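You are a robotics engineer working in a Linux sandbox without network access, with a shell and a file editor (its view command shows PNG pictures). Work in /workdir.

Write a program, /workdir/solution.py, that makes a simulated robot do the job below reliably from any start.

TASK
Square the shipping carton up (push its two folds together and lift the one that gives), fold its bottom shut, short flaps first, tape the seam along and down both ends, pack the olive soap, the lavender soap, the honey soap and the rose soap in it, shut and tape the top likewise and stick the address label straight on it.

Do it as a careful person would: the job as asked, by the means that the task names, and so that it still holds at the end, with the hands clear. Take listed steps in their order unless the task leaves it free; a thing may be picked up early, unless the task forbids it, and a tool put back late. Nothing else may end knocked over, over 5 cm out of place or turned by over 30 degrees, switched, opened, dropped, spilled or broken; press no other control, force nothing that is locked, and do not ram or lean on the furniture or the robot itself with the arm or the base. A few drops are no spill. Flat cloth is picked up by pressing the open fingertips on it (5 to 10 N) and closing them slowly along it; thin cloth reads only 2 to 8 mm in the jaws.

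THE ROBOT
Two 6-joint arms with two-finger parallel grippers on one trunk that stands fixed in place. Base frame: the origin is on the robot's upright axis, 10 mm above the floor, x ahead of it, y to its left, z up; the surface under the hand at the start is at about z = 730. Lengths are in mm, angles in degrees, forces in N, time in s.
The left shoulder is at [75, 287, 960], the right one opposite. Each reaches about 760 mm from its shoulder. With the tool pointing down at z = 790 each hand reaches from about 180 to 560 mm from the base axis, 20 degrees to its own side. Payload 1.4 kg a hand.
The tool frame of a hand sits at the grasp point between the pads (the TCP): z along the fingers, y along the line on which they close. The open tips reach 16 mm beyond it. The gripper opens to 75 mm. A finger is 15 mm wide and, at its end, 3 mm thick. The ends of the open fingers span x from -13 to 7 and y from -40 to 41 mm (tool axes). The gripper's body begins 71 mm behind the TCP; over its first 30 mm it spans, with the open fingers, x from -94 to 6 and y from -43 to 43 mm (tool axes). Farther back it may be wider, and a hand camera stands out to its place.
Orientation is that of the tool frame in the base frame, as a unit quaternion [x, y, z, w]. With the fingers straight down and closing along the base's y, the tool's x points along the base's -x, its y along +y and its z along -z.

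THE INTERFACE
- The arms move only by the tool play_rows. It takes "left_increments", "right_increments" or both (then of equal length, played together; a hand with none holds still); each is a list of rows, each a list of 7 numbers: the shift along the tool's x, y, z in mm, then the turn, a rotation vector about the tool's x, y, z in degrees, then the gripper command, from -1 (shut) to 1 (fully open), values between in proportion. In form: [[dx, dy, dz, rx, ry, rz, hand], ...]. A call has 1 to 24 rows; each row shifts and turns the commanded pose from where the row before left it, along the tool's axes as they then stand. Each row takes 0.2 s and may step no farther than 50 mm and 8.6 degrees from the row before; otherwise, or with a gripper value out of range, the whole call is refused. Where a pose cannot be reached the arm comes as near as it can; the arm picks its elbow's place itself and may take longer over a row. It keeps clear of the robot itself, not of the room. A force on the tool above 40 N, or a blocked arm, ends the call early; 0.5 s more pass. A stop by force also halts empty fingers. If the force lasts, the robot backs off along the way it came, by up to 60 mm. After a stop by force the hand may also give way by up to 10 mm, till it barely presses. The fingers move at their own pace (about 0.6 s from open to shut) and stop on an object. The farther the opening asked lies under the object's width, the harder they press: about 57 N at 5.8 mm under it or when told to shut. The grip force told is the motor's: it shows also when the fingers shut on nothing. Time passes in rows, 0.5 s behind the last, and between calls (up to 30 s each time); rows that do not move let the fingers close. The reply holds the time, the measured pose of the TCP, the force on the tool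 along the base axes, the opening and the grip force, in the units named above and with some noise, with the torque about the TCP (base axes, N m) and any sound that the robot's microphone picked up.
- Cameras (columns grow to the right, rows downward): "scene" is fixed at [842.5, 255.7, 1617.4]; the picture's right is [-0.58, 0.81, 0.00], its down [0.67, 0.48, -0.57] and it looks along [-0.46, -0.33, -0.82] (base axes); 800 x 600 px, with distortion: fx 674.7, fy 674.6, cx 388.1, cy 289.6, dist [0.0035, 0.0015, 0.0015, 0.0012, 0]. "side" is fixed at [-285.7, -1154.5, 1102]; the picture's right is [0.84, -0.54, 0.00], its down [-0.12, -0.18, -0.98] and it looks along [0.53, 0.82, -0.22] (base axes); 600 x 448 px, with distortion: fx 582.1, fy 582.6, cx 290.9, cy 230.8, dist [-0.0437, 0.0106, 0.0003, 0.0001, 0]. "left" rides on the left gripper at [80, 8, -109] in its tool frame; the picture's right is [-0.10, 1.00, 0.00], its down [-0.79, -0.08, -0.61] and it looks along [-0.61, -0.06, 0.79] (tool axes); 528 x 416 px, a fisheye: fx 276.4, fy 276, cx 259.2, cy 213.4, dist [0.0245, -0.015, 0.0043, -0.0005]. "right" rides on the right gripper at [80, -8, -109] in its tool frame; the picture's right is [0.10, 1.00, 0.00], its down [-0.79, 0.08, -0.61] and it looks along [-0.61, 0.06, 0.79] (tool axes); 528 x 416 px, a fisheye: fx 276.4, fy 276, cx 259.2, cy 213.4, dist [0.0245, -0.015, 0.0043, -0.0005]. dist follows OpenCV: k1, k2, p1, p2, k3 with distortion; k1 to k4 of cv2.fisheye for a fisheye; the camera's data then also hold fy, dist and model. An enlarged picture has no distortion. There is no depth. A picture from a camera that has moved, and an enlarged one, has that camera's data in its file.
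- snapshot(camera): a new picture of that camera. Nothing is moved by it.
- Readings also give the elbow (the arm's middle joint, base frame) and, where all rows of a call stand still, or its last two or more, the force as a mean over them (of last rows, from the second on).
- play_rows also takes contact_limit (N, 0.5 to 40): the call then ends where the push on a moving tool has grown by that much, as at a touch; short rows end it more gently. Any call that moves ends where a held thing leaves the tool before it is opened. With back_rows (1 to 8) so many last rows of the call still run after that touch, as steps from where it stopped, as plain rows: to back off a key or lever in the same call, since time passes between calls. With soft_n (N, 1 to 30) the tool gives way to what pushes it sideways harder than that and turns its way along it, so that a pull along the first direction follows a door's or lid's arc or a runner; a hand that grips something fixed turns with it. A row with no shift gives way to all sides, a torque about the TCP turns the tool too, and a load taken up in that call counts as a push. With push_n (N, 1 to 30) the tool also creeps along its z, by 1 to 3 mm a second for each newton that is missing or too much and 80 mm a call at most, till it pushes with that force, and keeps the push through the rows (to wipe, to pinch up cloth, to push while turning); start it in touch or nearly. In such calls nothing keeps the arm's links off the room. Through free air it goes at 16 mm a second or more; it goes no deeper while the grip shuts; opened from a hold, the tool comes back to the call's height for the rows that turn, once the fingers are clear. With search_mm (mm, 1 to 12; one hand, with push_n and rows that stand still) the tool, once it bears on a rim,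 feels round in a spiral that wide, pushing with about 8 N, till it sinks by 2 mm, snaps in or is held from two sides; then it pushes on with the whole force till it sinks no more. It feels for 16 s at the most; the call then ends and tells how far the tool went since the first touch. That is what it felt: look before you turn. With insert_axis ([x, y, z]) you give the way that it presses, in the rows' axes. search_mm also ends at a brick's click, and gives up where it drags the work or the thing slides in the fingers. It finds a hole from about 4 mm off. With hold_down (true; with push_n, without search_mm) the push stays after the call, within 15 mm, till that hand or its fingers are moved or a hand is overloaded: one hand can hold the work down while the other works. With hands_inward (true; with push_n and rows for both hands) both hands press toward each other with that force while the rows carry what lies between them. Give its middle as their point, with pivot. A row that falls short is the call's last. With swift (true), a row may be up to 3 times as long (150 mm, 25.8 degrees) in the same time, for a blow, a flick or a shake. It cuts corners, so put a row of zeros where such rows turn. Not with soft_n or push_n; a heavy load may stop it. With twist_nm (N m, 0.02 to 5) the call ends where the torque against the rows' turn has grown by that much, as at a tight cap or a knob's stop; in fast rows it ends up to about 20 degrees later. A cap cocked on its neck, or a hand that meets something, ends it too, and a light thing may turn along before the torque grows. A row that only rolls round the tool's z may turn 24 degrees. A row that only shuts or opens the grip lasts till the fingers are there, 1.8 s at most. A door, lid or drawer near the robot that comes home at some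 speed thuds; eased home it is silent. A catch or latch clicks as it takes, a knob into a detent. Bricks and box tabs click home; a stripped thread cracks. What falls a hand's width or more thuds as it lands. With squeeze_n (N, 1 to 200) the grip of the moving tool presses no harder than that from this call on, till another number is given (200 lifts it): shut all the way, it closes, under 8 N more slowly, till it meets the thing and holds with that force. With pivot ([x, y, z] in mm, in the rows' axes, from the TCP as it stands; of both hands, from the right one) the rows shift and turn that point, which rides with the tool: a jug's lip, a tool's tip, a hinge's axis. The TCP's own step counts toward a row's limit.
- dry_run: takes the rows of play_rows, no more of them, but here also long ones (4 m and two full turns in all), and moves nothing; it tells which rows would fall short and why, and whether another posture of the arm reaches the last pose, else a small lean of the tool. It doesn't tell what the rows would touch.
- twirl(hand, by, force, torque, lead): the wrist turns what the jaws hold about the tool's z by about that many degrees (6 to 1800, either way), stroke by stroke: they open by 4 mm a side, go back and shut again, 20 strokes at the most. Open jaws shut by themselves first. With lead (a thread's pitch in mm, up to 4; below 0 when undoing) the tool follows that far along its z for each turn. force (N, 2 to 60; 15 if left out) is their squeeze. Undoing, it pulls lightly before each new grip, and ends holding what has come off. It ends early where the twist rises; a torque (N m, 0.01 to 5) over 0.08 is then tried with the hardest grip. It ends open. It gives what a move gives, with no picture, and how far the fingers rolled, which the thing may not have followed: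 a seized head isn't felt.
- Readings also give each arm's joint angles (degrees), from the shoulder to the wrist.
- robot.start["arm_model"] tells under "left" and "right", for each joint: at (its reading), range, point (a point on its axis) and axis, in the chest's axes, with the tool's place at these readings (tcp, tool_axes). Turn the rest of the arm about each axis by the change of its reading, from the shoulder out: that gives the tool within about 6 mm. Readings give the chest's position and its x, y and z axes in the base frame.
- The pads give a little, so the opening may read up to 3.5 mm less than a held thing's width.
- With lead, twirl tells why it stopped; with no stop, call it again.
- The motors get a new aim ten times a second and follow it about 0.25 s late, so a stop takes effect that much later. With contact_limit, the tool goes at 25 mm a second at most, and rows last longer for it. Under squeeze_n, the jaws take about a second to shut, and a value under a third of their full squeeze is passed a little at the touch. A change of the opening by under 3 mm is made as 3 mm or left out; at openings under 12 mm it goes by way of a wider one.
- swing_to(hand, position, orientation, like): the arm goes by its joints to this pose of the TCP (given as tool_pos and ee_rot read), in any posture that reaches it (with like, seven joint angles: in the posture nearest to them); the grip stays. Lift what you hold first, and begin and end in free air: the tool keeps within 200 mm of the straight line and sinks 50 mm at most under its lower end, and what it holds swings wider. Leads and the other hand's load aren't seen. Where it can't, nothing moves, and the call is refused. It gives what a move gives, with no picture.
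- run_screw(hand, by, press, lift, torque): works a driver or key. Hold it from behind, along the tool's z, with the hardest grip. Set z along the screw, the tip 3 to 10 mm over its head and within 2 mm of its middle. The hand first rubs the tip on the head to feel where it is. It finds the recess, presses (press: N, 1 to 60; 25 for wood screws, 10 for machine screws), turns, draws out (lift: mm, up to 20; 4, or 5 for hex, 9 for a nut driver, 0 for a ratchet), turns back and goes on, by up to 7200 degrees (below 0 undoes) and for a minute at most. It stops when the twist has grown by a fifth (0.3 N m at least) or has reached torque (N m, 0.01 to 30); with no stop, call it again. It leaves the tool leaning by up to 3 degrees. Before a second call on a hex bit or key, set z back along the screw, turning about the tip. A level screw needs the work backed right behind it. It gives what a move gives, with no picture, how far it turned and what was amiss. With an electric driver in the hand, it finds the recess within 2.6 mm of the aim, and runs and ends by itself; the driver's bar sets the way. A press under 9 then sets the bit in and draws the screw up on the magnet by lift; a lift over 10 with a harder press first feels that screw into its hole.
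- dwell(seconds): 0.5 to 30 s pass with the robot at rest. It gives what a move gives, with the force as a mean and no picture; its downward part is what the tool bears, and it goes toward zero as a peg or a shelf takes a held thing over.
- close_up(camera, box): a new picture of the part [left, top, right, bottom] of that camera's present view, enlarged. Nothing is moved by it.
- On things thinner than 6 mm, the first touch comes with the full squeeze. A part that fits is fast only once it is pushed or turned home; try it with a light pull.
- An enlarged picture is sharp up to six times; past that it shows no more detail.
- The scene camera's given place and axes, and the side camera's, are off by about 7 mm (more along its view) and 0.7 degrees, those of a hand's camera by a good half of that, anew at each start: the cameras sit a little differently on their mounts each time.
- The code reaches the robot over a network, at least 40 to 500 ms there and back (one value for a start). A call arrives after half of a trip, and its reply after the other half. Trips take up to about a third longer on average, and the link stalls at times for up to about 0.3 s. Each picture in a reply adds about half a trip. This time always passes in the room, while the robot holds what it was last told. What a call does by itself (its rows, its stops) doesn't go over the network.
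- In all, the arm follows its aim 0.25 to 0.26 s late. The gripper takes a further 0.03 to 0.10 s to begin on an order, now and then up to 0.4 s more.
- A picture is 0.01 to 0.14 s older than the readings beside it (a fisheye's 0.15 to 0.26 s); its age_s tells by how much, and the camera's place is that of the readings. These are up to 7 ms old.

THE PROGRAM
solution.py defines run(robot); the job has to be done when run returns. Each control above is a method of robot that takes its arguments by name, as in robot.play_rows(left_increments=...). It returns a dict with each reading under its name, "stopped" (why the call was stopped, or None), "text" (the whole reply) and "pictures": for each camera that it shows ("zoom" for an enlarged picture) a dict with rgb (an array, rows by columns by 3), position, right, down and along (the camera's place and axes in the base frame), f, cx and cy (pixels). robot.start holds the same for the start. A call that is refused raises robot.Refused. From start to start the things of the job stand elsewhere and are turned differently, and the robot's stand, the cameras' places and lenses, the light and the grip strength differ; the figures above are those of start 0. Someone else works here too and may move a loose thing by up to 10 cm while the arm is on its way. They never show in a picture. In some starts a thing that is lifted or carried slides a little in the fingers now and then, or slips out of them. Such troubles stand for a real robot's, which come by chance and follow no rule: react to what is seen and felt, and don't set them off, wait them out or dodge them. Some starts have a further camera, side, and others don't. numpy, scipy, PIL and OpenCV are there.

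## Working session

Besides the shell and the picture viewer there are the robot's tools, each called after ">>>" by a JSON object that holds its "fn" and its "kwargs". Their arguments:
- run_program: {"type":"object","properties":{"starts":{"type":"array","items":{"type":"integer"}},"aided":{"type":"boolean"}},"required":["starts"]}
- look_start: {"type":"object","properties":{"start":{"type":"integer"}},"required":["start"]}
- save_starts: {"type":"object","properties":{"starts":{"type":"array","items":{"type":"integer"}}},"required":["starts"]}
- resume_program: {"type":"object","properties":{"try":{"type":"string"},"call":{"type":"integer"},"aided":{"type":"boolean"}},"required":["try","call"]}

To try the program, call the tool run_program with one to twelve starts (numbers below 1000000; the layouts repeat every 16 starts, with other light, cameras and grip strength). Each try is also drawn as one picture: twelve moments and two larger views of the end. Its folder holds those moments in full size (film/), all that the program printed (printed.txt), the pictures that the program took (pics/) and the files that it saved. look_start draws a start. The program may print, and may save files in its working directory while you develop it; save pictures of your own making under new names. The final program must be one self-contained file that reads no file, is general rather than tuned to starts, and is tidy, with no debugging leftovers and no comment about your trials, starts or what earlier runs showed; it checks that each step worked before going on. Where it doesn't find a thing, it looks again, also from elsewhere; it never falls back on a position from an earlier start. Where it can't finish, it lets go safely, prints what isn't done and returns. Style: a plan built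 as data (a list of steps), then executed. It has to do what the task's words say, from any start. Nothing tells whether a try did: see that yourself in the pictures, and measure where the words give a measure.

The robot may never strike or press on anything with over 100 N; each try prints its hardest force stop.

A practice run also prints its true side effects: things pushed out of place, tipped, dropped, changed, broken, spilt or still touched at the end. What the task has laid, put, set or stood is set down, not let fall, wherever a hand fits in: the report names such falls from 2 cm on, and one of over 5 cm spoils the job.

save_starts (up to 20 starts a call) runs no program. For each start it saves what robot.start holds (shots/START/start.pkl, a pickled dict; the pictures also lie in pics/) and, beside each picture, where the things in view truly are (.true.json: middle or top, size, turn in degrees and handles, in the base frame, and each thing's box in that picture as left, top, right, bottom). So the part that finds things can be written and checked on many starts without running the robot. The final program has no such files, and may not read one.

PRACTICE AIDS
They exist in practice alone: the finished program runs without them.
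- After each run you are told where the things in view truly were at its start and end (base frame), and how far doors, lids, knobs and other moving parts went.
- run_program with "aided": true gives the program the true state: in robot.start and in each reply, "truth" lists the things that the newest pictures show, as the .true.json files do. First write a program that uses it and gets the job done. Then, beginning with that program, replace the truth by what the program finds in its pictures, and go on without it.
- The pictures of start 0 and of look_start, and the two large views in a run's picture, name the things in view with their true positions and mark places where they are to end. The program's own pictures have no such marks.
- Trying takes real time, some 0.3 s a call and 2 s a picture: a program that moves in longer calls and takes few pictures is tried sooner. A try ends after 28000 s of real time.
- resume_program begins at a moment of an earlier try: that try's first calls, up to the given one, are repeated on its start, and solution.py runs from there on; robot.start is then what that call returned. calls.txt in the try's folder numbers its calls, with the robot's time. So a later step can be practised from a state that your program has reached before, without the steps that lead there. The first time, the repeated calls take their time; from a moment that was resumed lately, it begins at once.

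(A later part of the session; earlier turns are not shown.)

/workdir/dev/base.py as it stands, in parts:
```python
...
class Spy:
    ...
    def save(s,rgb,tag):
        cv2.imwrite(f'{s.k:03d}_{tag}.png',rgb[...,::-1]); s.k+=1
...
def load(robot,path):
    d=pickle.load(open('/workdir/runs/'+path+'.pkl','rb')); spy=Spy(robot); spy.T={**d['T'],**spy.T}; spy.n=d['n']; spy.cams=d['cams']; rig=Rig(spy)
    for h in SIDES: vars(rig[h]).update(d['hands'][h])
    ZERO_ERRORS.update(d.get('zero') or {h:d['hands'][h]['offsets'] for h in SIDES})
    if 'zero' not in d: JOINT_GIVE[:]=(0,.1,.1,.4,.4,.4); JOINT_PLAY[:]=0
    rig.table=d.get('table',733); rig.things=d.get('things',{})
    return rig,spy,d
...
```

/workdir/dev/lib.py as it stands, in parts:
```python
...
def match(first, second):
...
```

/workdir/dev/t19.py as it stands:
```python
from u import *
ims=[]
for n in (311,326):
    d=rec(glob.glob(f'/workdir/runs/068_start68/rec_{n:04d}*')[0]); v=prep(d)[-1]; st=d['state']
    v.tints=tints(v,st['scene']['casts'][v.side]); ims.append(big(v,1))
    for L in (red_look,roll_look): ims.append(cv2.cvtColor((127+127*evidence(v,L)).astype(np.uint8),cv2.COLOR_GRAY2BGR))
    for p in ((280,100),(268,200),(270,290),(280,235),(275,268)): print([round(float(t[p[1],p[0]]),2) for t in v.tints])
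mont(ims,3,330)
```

View /workdir/dev/m1.png

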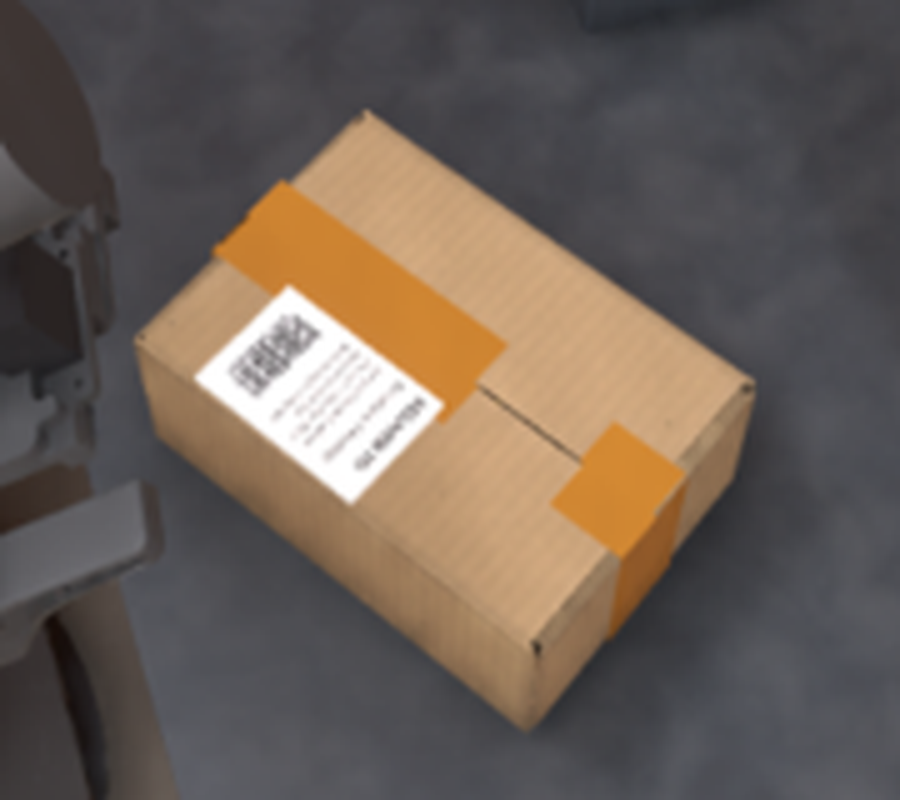

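View /workdir/dev/m2.png

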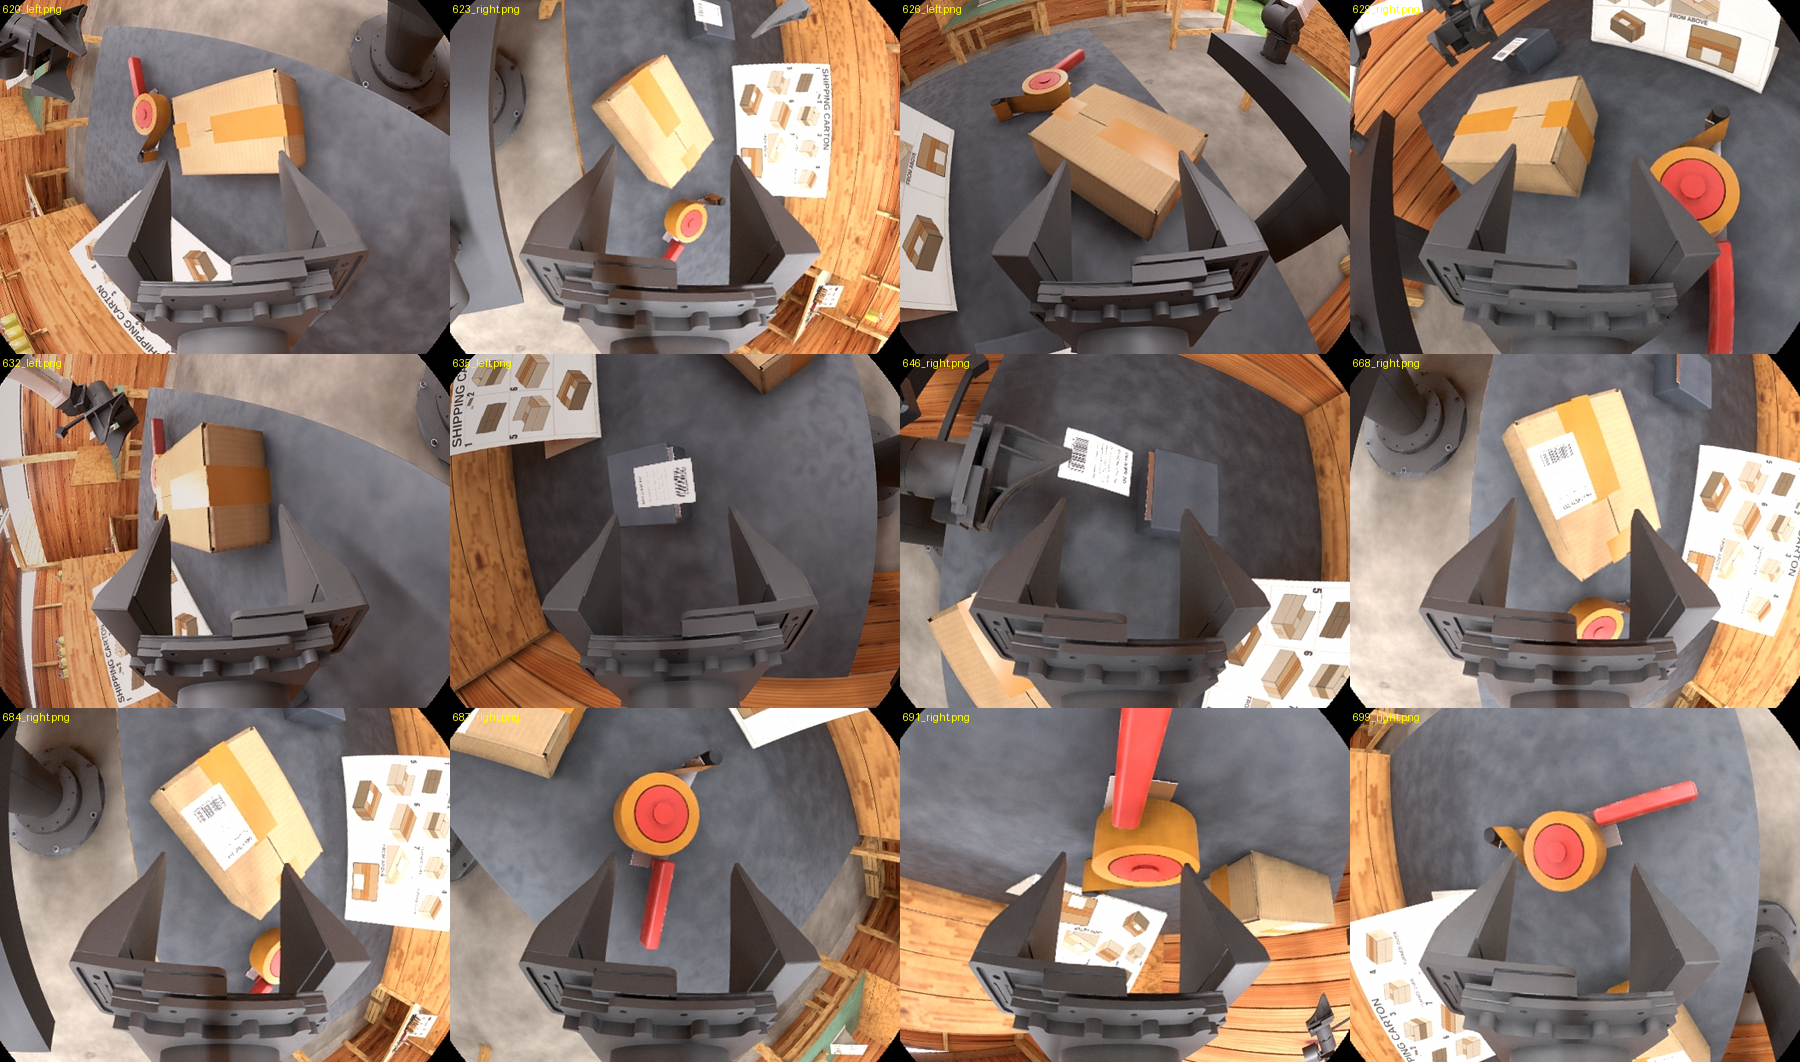

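```bash
cd /workdir; cat > dev/seams.py <<'E'
import sys,glob,json
from PIL import Image, ImageDraw
import numpy as np
tiles=[]
for d in sorted(glob.glob(f'/workdir/runs/{sys.argv[1]}_start*')):
    fs=sorted(f for f in glob.glob(d+'/pics/*.png') if int(f.split('/')[-1].split('_')[0])>150)
    fs.sort(key=lambda f:int(f.split('/')[-1].split('_')[0]))
    J=[json.load(open(f[:-4]+'.json')) for f in fs]
    low=[j['along'][2]>-0.72 for j in J]
    pairs=[k for k in range(1,len(fs)-1) if low[k] and 'right' in fs[k] and low[k+1] and 'left' in fs[k+1] and np.dot(J[k]['along'][:2],J[k+1]['along'][:2])<0.1]
    print(d[-8:],[fs[k].split('/')[-1][:-4] for k in pairs])
    for k in pairs:
        a=k
        while low[a-1] and 'right' in fs[a-1] and a>k-3: a-=1
        tiles.append((d[-3:],[fs[a-1],fs[k],fs[k+1]]))
w=int(sys.argv[2]); only=sys.argv[3:] 
ims=[(n,f) for n,t in tiles for f in (t[:1] if only else t)]
cols=6; h=w*3//4
W=Image.new('RGB',(cols*w,(len(ims)+cols-1)//cols*h))
for i,(n,f) in enumerate(ims):
    im=Image.open(f).convert('RGB').crop((104,10,424,250)).resize((w,h),Image.LANCZOS)
    ImageDraw.Draw(im).text((3,3),n+' '+f.split('/')[-1][:-4],fill=(0,255,0)); W.paste(im,(i%cols*w,i//cols*h))
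W.save('/workdir/dev/m1.png'); print(W.size)
E
python3 dev/seams.py 113 300 x; grep -n "def log_roller" -A8 dev/stand.py dev/base.py | cut -c1-260; grep -A16 "tape the top" runs/106_start226/log.txt | cut -c1-170; grep -h "orange" runs/10[14568]_*/log.txt | wc -l
```

```text
start268 ['376_right']
start269 ['348_right', '636_right']
start270 ['621_right']
start271 ['363_right']
start272 ['305_right']
start273 []
start274 []
start275 []
start276 []
start277 ['381_right', '688_right']
start278 ['352_right']
start279 ['304_right']
(1800, 450)
dev/stand.py:25:def log_roller(job,top,stops):
dev/stand.py-26-    h=job.rig['right']; p=apply(h.pose@h.held,ROLLER)
dev/stand.py-27-    if len(stops)>1: log('   roller',I(apply(inv(top),p)-(stops[-1][0],0,stops[-1][1])),'at',I(stops[-1]))
dev/stand.py-28-    if len(stops)==2: DEV(job,'roll',(),p,380)
dev/stand.py-29-def DEV(job,tag,hs=(),p=None,size=480,cam='scene'):
dev/stand.py-30-    rig=job.rig
dev/stand.py-31-    if OFFLINE: return
dev/stand.py-32-    if hs: show(rig,tag,hs)
dev/stand.py-33-    if PICS and job.lying is not None: rig.robot.zoom(cam,(apply(job.lying,(60,0,60)) if job.box is None else apply(job.box,(0,0,job.rim))) if p is None else p,size,tag.split()[0])
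#24 [543] 960s tape the top
  [547] gun r d 0,1,0 q 94/2
  [551] gun r d -1,-1,0 q 78/1
  [555] held -12,-6,12 q 63/0
   hold 22 -1,0,29
  [563] held -10,-6,13 q 62/0
  [565] heard: rip, snap, rip
   roller -1,1,-1 at 126,-12,-15
   roller 2,6,3 at 110,10,0
  [568] heard: rip, rip, rip
   roller 3,-3,-5 at 10,12,15
   brace -40,58,5 -55,55,-16 2,0,25
  [575] heard: rip, rip, rip
   roller 1,-1,-3 at -102,12,53
   roller 0,-1,3 at -135,-16,55
  [578] heard: rip, rip, snap, rip
   roller 7,-7,6 at -126,-55,55
332
```

View /workdir/dev/m1.png

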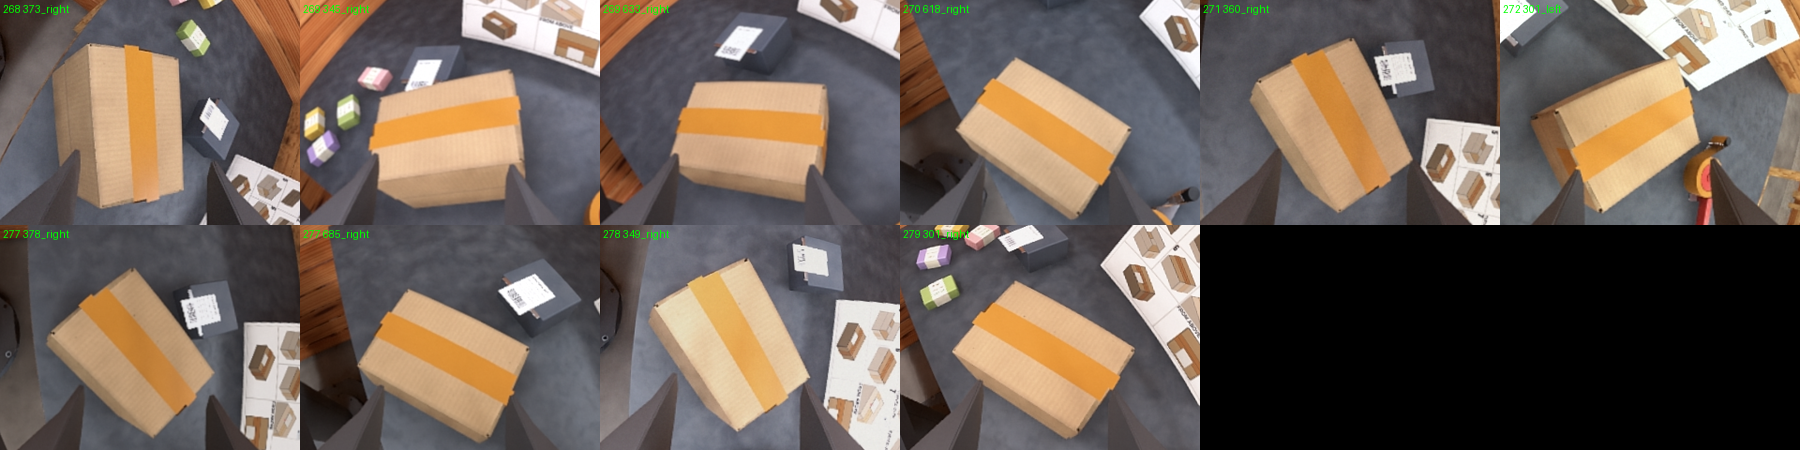

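```bash
cd /workdir && cat > dev/seams.py <<'E'
import sys,glob,json
from PIL import Image, ImageDraw
import numpy as np
tiles=[]
num=lambda f:int(f.split('/')[-1].split('_')[0])
for d in sorted(glob.glob(f'/workdir/runs/{sys.argv[1]}_start*')):
    fs=sorted((f for f in glob.glob(d+'/pics/*.png') if num(f)>150 and ('left' in f or 'right' in f)),key=num)
    def red(f):
        a=np.asarray(Image.open(f).convert('RGB')).astype(int)[150:300,215:305]
        return ((a[...,0]>1.9*a[...,1])&(a[...,0]>90)&(a[...,2]>0.75*a[...,1])).mean()
    held=['right' in f and red(f)>0.12 for f in fs]
    J=[json.load(open(f[:-4]+'.json')) for f in fs]
    ends=[k for k in range(1,len(fs)-4) if held[k] and held[k-1] and not held[k+1]]
    got=[]
    for k in ends:
        e=[j for j in range(k+3,min(k+12,len(fs))) if 'left' in fs[j] and J[j]['along'][2]>-0.80 and 'right' in fs[j-1]]
        j=min(e,key=lambda j:-J[j]['along'][2]) if e else k+4
        tiles.append((d[-3:],[fs[k+2],fs[j-1],fs[j]])); got.append(num(fs[k+2]))
    print(d[-3:],got,end='; ')
w=int(sys.argv[2]); only=sys.argv[3:]
ims=[(n,f) for n,t in tiles for f in (t[:1] if only==['x'] else t[1:] if only else t)]
cols=6 if only==['x'] else 8 if only else 9; h=w*3//4
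W=Image.new('RGB',(cols*w,(len(ims)+cols-1)//cols*h))
for i,(n,f) in enumerate(ims):
    im=Image.open(f).convert('RGB').crop((104,10,424,250)).resize((w,h),Image.LANCZOS)
    ImageDraw.Draw(im).text((3,3),n+' '+f.split('/')[-1][:-4],fill=(0,255,0)); W.paste(im,(i%cols*w,i//cols*h))
W.save('/workdir/dev/m1.png'); print(W.size)
E
python3 dev/seams.py 113 200
```

```text
268 [376, 695]; 269 [348, 636]; 270 [353, 621]; 271 [363, 628]; 272 [301, 712]; 273 [336, 702]; 274 [335, 352, 602, 620]; 275 [349, 664]; 276 [339, 607]; 277 [364, 381, 688]; 278 [352, 703]; 279 [304, 615]; (1800, 1350)
```

View /workdir/dev/m1.png

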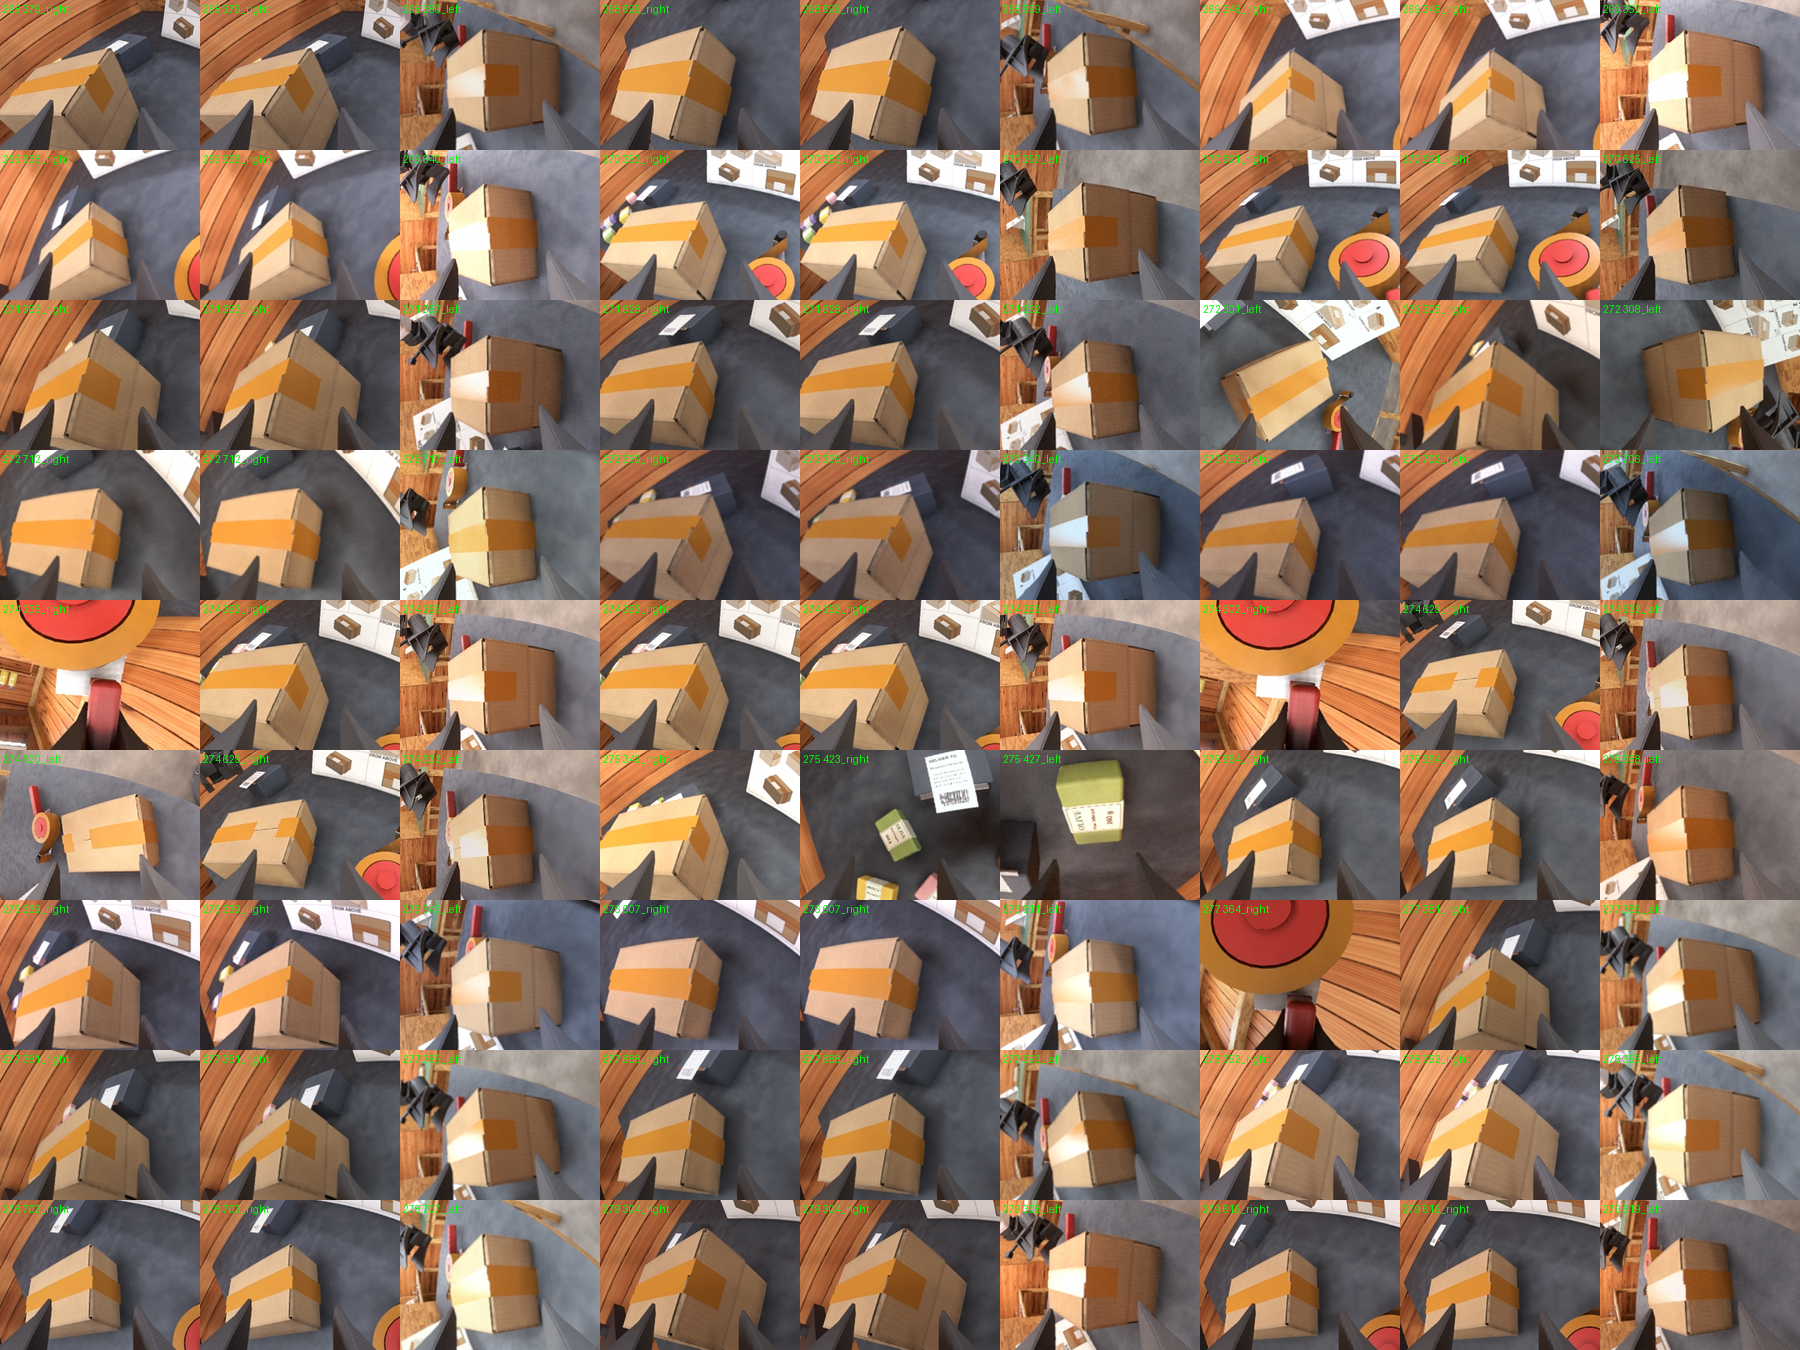

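```bash
cd /workdir && python3 - <<'E'
import glob,re,collections
import numpy as np
S=collections.defaultdict(list); heard=collections.Counter()
for f in sorted(glob.glob('runs/*/log.txt')):
    n=int(f.split('/')[1][:3])
    if n<89: continue
    part=None; L=open(f).read().split('\n')
    for k,l in enumerate(L):
        if l.startswith('#'): part='top' if 'tape the top' in l else 'bottom' if 'tape the bottom' in l else None
        m=re.match(r'\s+roller (\S+) at (\S+)',l)
        if m and part:
            S[part,m[2]].append([int(v) for v in m[1].split(',')])
            if 'heard' in L[k-1] and m[2] in('10,12,15','-102,12,53','110,10,0'):
                h=L[k-1].split('heard: ')[1]; heard[m[2],h]+=1
                if 'snap' in h and m[2]!='110,10,0': print(f,part,l,h)
for k,v in S.items():
    v=np.array(v); print(k,len(v),'z',np.percentile(v[:,2],[0,5,50,95,100]),'x',np.percentile(v[:,0],[0,50,100]),'y',np.percentile(v[:,1],[0,50,100]))
for k,v in sorted(heard.items()): print(k,v)
E
```

```text
runs/089_start156/log.txt top    roller -3,-3,-4 at -102,12,53 rip, rip, snap, rip
('bottom', '126,-12,-15') 64 z [-3. -1.  1.  5.  7.] x [-9. -6. -1.] y [-5.  0.  4.]
('bottom', '110,10,0') 64 z [ 2.   3.   5.5  9.  10. ] x [-2.  2.  6.] y [ 3.  6. 11.]
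('bottom', '10,12,15') 64 z [-4. -4. -3. -2.  3.] x [ 0.  4. 12.] y [-7. -4.  6.]
('bottom', '-102,12,53') 64 z [-3. -3. -2. -1.  2.] x [-6.  0.  8.] y [-5. -1.  4.]
('bottom', '-135,-16,55') 63 z [-4.   1.   4.   7.9  9. ] x [-4.  0.  4.] y [-3.  1.  5.]
('bottom', '-126,-55,55') 63 z [-2.  2.  6. 10. 17.] x [ 1.  4. 27.] y [-19.  -3.   2.]
('top', '126,-12,-15') 57 z [-1. -1.  1.  4.  5.] x [-7. -4.  0.] y [-2.  1.  7.]
('top', '110,10,0') 57 z [2.  3.  5.  8.2 9. ] x [-2.  2.  7.] y [ 2.  6. 10.]
('top', '10,12,15') 57 z [-8. -6. -5. -3. -2.] x [-4.  1.  6.] y [-9. -6. -2.]
('top', '-102,12,53') 57 z [-6. -5. -4. -3. -3.] x [-8. -2.  3.] y [-7. -1.  4.]
('top', '-135,-16,55') 57 z [0.  1.  4.  7.2 8. ] x [-4.  0.  3.] y [-3.  2. 10.]
('top', '-126,-55,55') 57 z [ 0.   2.   6.   9.2 10. ] x [1. 5. 9.] y [-8. -3.  4.]
('-102,12,53', 'rip') 69
('-102,12,53', 'rip, rip, rip') 47
('-102,12,53', 'rip, rip, rip, rip') 4
('-102,12,53', 'rip, rip, snap, rip') 1
('10,12,15', 'rip, rip') 11
('10,12,15', 'rip, rip, rip') 100
('10,12,15', 'rip, rip, rip, rip') 10
```

```bash
cd /workdir && sed -n 520,556p runs/113_start274/calls.txt | tr '\n' ';'; echo; grep -n "def record" -A12 dev/base.py dev/stand.py | cut -c1-240; cat dev/exp2.py; grep -n "    def watch" -A42 src/e_job.py; sed -n 200,225p src/e_job.py; grep -ln "_tape.pkl" dev/*.py
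```

```text
520 922.3 s play_rows;521 924.0 s play_rows;522 924.2 s snapshot;523 928.5 s play_rows;524 929.7 s play_rows;525 932.7 s play_rows;526 934.3 s play_rows;527 935.0 s play_rows;528 940.6 s play_rows;529 942.9 s play_rows;530 942.9 s snapshot;531 944.2 s play_rows;532 947.0 s play_rows;533 950.1 s play_rows;534 954.2 s play_rows;535 956.4 s play_rows;536 957.7 s play_rows;537 959.5 s play_rows;538 960.9 s play_rows;539 962.2 s play_rows;540 967.6 s play_rows;541 968.4 s play_rows;542 970.6 s play_rows;543 973.0 s play_rows;544 975.4 s play_rows;545 976.5 s play_rows;546 978.5 s play_rows;547 979.5 s play_rows;548 982.5 s play_rows;549 983.9 s play_rows;550 984.0 s snapshot;551 989.7 s play_rows;552 991.9 s play_rows;553 991.9 s snapshot;554 993.4 s play_rows;555 994.6 s play_rows;556 995.4 s play_rows;
dev/stand.py:4:def record(job,kind,views,**more):
dev/stand.py-5-    if OFFLINE: return
dev/stand.py-6-    spy=job.rig.robot; V=[]
dev/stand.py-7-    for v in views: d={k:a for k,a in vars(v).items() if k not in('tints','clear','sparse_rays')}; d['rgb']=cv2.imencode('.png',v.rgb)[1]; V.append(d)
dev/stand.py-8-    pickle.dump(dict(kind=kind,views=V,T={n:t for n,t in spy.T.items() if t['n']>spy.moved},allT=spy.T,state=state_of(job),zero=ZERO_ERRORS,table=job.rig.table,things=job.rig.things,hands={h:vars(job.rig[h]) for h in SIDES},*
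dev/stand.py-9-JOB=[None]
dev/stand.py-10-def rel(A,B): T=inv(A)@B; return I([*T[:2,3],wrap(heading(T[:3,0]),180)])
dev/stand.py-11-def log_fit(scene,name,views,near,place,shown,amiss):
dev/stand.py-12-    if near is not None: record(JOB[0],name,views,near=near,place=place); log(f'  [{scene.rig.robot.n}] {name} {views[-1].side[0]} d {rel(near,place)} q {shown*100:.0f}/{amiss*100:.0f}')
dev/stand.py-13-    elif shown<.38 or amiss>.1: log('  weak',name,round(shown,2),round(amiss,2))
dev/stand.py-14-def log_carton(job,views,state,shown,amiss,worked):
dev/stand.py-15-    record(job,'carton',views,got=state,worked=worked); old=job.lying if job.box is None else job.box; spy=job.rig.robot; T={n:t for n,t in spy.T.items() if t['n']>spy.moved}; tr=''
dev/stand.py-16-    if job.box is None: tr=[T[n]['now'] for n in('left wall','right wall') if n in T][:1]
def run(robot):
    spy=Spy(robot); print(robot.start['text'][:900])
    spy.zoom('scene',(380,-30,760),480,'a'); spy.zoom('side',(380,-30,760),480,'b')
    spy.save(spy.snapshot(camera='left')['pictures']['left']['rgb'],'l'); spy.save(spy.snapshot(camera='right')['pictures']['right']['rgb'],'r')
50:    def watch(self, sides, points, steep=60, far=380, earlier=(), toward=(0, 0, 0)):
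51-        """A picture of some points by one of the given hands, from elsewhere than some earlier ones."""
52-        rig = self.rig
53-        sights = [self.sight(side, np.array(points), steep, far, earlier, vec(*toward)) for side in sides]
54-        dislike, side, T = min(sights, key=lambda sight: sight[0])
55-        check(dislike < 500, "no camera gets a good view")
56-        rig.travel(side, T)
57-        if rig[side].opening < 70 and not rig[side].holds:
58-            rig.grip({side: 75})
59-        rig.rest()
60-        return self.look(side)
61-
62-    def free(self, side, coming=()):
63-        """Take a hand up and out of the other's way, also of some poses that the other is going to take."""
64-        rig, hand, other = self.rig, self.rig[side], self.rig[OTHER[side]]
65-        poses = forward(side, RESTS * (1 if side == "right" else vec(-1, 1, 1, 1, 1, 1)))
66-        centres, radii = sweep(other.side, [other.pose, *coming], 75, other.load)
67-        marks = sum(Room(rig.table, rig.solids(), (centres, radii + margin)).ease(side, poses[:, None], 75, hand.load)
68-                    for margin in (0, 50))
69-        rest = poses[(marks - np.arange(len(poses))).argmax()]
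70-        if sum(apart(rest, hand.goal)) > 5:
71-            rig.travel(side, rest)
72-
73-    def approach(self, paths, opening):
74-        """Bring hands to the beginnings of their paths; any other hand gets out of the way."""
75-        rig = self.rig
76-        for side in SIDES:
77-            other = OTHER[side]
78-            if side not in paths or other in paths and rig.room(other, *rig.things).ease(other, [paths[other][:1]])[0] < 15:
79-                self.free(side, paths[other])
80-        rig.grip(opening if isinstance(opening, dict) else dict.fromkeys(paths, opening))
81-        for side, path in paths.items():
82-            rig.travel(side, path[0])
83-
84-    def either_hand(self, paths, what, opening, dislike, without=()):
85-        """The hand and the number of the path that are easiest, of some paths at the carton.
86-
87-        A rehearsal, which leaves some things out, asks for a margin that the work itself may use up."""
88-        room = Room(self.rig.table, self.rig.solids("carton", *without))
89-        marks = np.array([room.ease(side, paths, opening) for side in SIDES])
90-        check(marks.max() > (1 if without else -6), f"no hand has a clear way to {what}")
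91-        side, k = np.unravel_index(np.where(marks < 1, marks - 999, marks - dislike).argmax(), marks.shape)
92-        return SIDES[side], k
                views.append(self.watch(sides, points, earlier=views))
            layers = self.scene.layers("carton", views, packed_look if self.packed else card_look, points.mean(0))
            if self.box is not None:
                *state, shown, amiss = fit_box(views, layers, self.box, self.rim, self.flaps, self.shear, worked)
                log_carton(self, views, state, shown, amiss, worked)
                self.note_box(*state)
                if self.tottering and amiss > 0.06 and fit_tube(views, layers, self.lying, 85)[-1] < amiss / 2:
                    self.box, self.flaps = None, [0, 0, 0, 0]
            if self.box is None:
                *state, shown, amiss = fit_tube(views, layers, self.lying, self.shear)
                log_carton(self, views, state, shown, amiss, worked)
                self.note_tube(*state)
            surprise = vec(*apart(before, state[0])) @ (1, 2) > 60 or len(views) == 1 and doubt()
            if shown > 0.4 and amiss < allowed * shown and not surprise:
                return views
        raise Trouble("the carton is not to be made out")
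```

```bash
cd /workdir && grep -n "rec_" dev/*.py | grep -v "^dev/lib" | cut -c1-200 | head -8; grep -n "def load_rec\|def views_of\|def load" -A8 dev/r*.py dev/t*.py 2>/dev/null | cut -c1-260 | head -30; sed -n 1,22p src/e_job.py; grep -n "tints\b.*=\|\.clear *=" src/*.py; ls runs/106_start226/rec_* | tail -12 | xargs -n1 basename | tr '\n' ' '; nproc
```

```text
dev/k.py:15:    d=pickle.load(open(glob.glob(f'/workdir/runs/{run}/rec_{n:04d}*')[0],'rb')); job=S.Job(S.Spy(g['Fake'](d))); rig=job.rig
dev/q2.py:3:    fs=sorted(glob.glob(run+'/rec_*_label.pkl'))
dev/q2.py:4:    s=sorted(glob.glob(run+'/rec_*_survey.pkl'))
dev/q3.py:3:d=pickle.load(open('/workdir/runs/104_start197/rec_0736_rose.pkl','rb')); job.scene.note('rose',d['place'])
dev/q7.py:4:    f=sorted(glob.glob(run+'/rec_*_held.pkl'))[0]; d=pickle.load(open(f,'rb')); S.ZERO_ERRORS.update(d['zero']); dock=d['state']['sites']['dock']
dev/stand.py:8:    pickle.dump(dict(kind=kind,views=V,T={n:t for n,t in spy.T.items() if t['n']>spy.moved},allT=spy.T,state=state_of(job),zero=ZERO_ERRORS,table=job.rig.table,things=job.rig.things,han
dev/t19.py:4:    d=rec(glob.glob(f'/workdir/runs/068_start68/rec_{n:04d}*')[0]); v=prep(d)[-1]; st=d['state']
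dev/t20.py:3:fs=[f for f in glob.glob('/workdir/runs/068_*/rec_*_carton.pkl')+glob.glob('/workdir/runs/072_*/rec_*_carton.pkl') if int(f.split('rec_')[1][:4])>450]; random.shuffle(fs); n=0


# ---------------------------------------------------------------- what is known of the work

SIGHTS = np.array([turn(Z, way) @ turn(X, -90 - steep) @ turn(Z, roll) @ shift(0, 0, -1) @ turn(X, -14)
                   for way in range(0, 360, 15) for steep in (30, 42, 54, 66, 78) for roll in range(-90, 91, 30)])
OVERVIEW = ((450, 250), (450, 0), (450, -250), (450, -500), (680, -400), (380, -720))
RAKES = fingertips(Z, 12)
RESTS = np.array([(out, back, 110, 65, 0, 0) for out in (0, -20, 15, -40) for back in (-20, -35)])  # the right arm's


class Job:
    def __init__(self, robot):
        self.rig = Rig(robot)
        self.scene = Scene(self.rig)
        self.lying, self.shear, self.fold_level, self.tottering = None, 2, 0.0, False
        self.box, self.rim, self.flaps, self.taped = None, None, [0, 0, 0, 0], None
        self.sites, self.attempt, self.gun_amiss = {}, 0, False
        self.packed, self.handled = [], None
        self.peeled, self.label = None, None

    def look(self, side):
src/d_see.py:94:    view.clear = cv2.resize(clear.astype(np.float32), size)
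src/dd_things.py:89:            view.tints = tints(view, self.casts[view.side])
src/e_job.py:25:        view.tints = tints(view, self.scene.casts[side])
rec_0589_held.pkl rec_0595_gun.pkl rec_0599_carton.pkl rec_0602_tape.pkl rec_0606_tape.pkl rec_0611_label.pkl rec_0623_seat.pkl rec_0645_stuck.pkl rec_0661_stuck.pkl rec_0665_gun.pkl rec_0669_gun.pkl rec_0679_gun.pkl 2
```

```bash
cd /workdir; cmp solution.py old/clean_113.py && echo same113; head -3 dev/t19.py | cut -c1-200; grep -n "^def rec\b\|^def rec(\|^def prep" -A7 dev/off.py dev/t*.py dev/o*.py 2>/dev/null | cut -c1-260 | head -24; sed -n 22,30p src/e_job.py; grep -n "^def tints" -A10 src/*.py
```

```text
same113
from u import *
ims=[]
for n in (311,326):
    def look(self, side):
        view, hand = self.rig.look(side), self.rig[side]
        note_robot(view, hand.mount @ hand.mount_error)
        view.tints = tints(view, self.scene.casts[side])
        return view

    def sight(self, side, points, steep, far, earlier, toward):
        """The best pose from which a hand's camera sees some points, and how much it is disliked."""
        rig, hand, room = self.rig, self.rig[side], self.rig.room(side)
src/d_see.py:26:def tints(view, cast):
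src/d_see.py-27-    """Redness, yellowness and brightness of each pixel, all against the bare table's."""
src/d_see.py-28-    light = np.log(cv2.GaussianBlur(view.rgb.astype(np.float32), (0, 0), 0.6) + 10)
src/d_see.py-29-    unclipped = step(light.max(-1), 5.58, 5.5)
src/d_see.py-30-    red, yellow = (light[..., k] - light[..., k + 1] - float(cast[k]) * unclipped for k in (0, 1))
src/d_see.py-31-    table = light[..., 1][(view.clear > 0.9) & (red + yellow < -0.03) & (red < 0.03)]
src/d_see.py-32-    return red, yellow, light[..., 1] - (np.percentile(table, 60) if table.size > 500 else 4.8)
src/d_see.py-33-
src/d_see.py-34-
src/d_see.py-35-def colour_cast(views, table):
src/d_see.py-36-    """By how much a camera shows the table redder and yellower than it is."""
```

```bash
cd /workdir && cat dev/u.py | cut -c1-260 | head -30
```

```text
import sys,os; sys.path.insert(0,'/workdir/dev')
from lib import *
import pickle,glob
np.set_printoptions(precision=1,suppress=True,linewidth=200)
def views(path):
    out=[]
    for d in pickle.load(open(path,'rb')):
        v=View.__new__(View); vars(v).update(d); out.append(v)
    return out
def plan_view(v,F,xr,yr,z,res=0.5,grid=20):
    xs=np.arange(xr[0],xr[1],res); ys=np.arange(yr[1],yr[0],-res)
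    G=np.stack([*np.meshgrid(xs,ys),np.full((len(ys),len(xs)),float(z))],-1)
    im=v.sample(apply(F,G))[...,::-1].copy(); o=im.copy()
    if grid:
        for x in range(int(np.ceil(xr[0]/grid))*grid,xr[1],grid):
            u=int(round((x-xr[0])/res)); cv2.line(o,(u,0),(u,9999),(0,255,0) if x else (0,255,255)); cv2.putText(im,str(x),(u+1,10),0,.33,(255,255,255))
        for y in range(int(np.ceil(yr[0]/grid))*grid,yr[1],grid):
            u=int(round((yr[1]-y)/res)); cv2.line(o,(0,u),(9999,u),(0,255,0) if y else (0,255,255)); cv2.putText(im,str(y),(1,u-1),0,.33,(255,255,255))
    return cv2.addWeighted(im,.75,o,.25,0)
def why(side,P,solids,opening=0,other=None,load=NO_LOAD):
    q,m=inverse(side,np.array(P)); print('q',q,'margin',m)
    print('solids',[Room(0,[s]).clearance(side,q,opening,load).round() for s in solids], 'other',Room(0,[],other).clearance(side,q,opening,load).round())
def rec(path):
    d=pickle.load(open(path,'rb')); V=[]
    for e in d['views']:
        v=View.__new__(View); vars(v).update(e); v.rgb=cv2.imdecode(e['rgb'],1); V.append(v)
    d['views']=V; return d
def wire(im,v,P,col=(0,255,0),k=1,closed=True):
    P=np.asarray(P,float); Q=np.concatenate([np.linspace(a,b,8) for a,b in zip(P,np.roll(P,-1,0) if closed else P[1:])])
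    cv2.polylines(im,[(((v.project(Q)+.5)*k-.5)*16).astype(np.int32)],False,col,1,cv2.LINE_AA,4)
```

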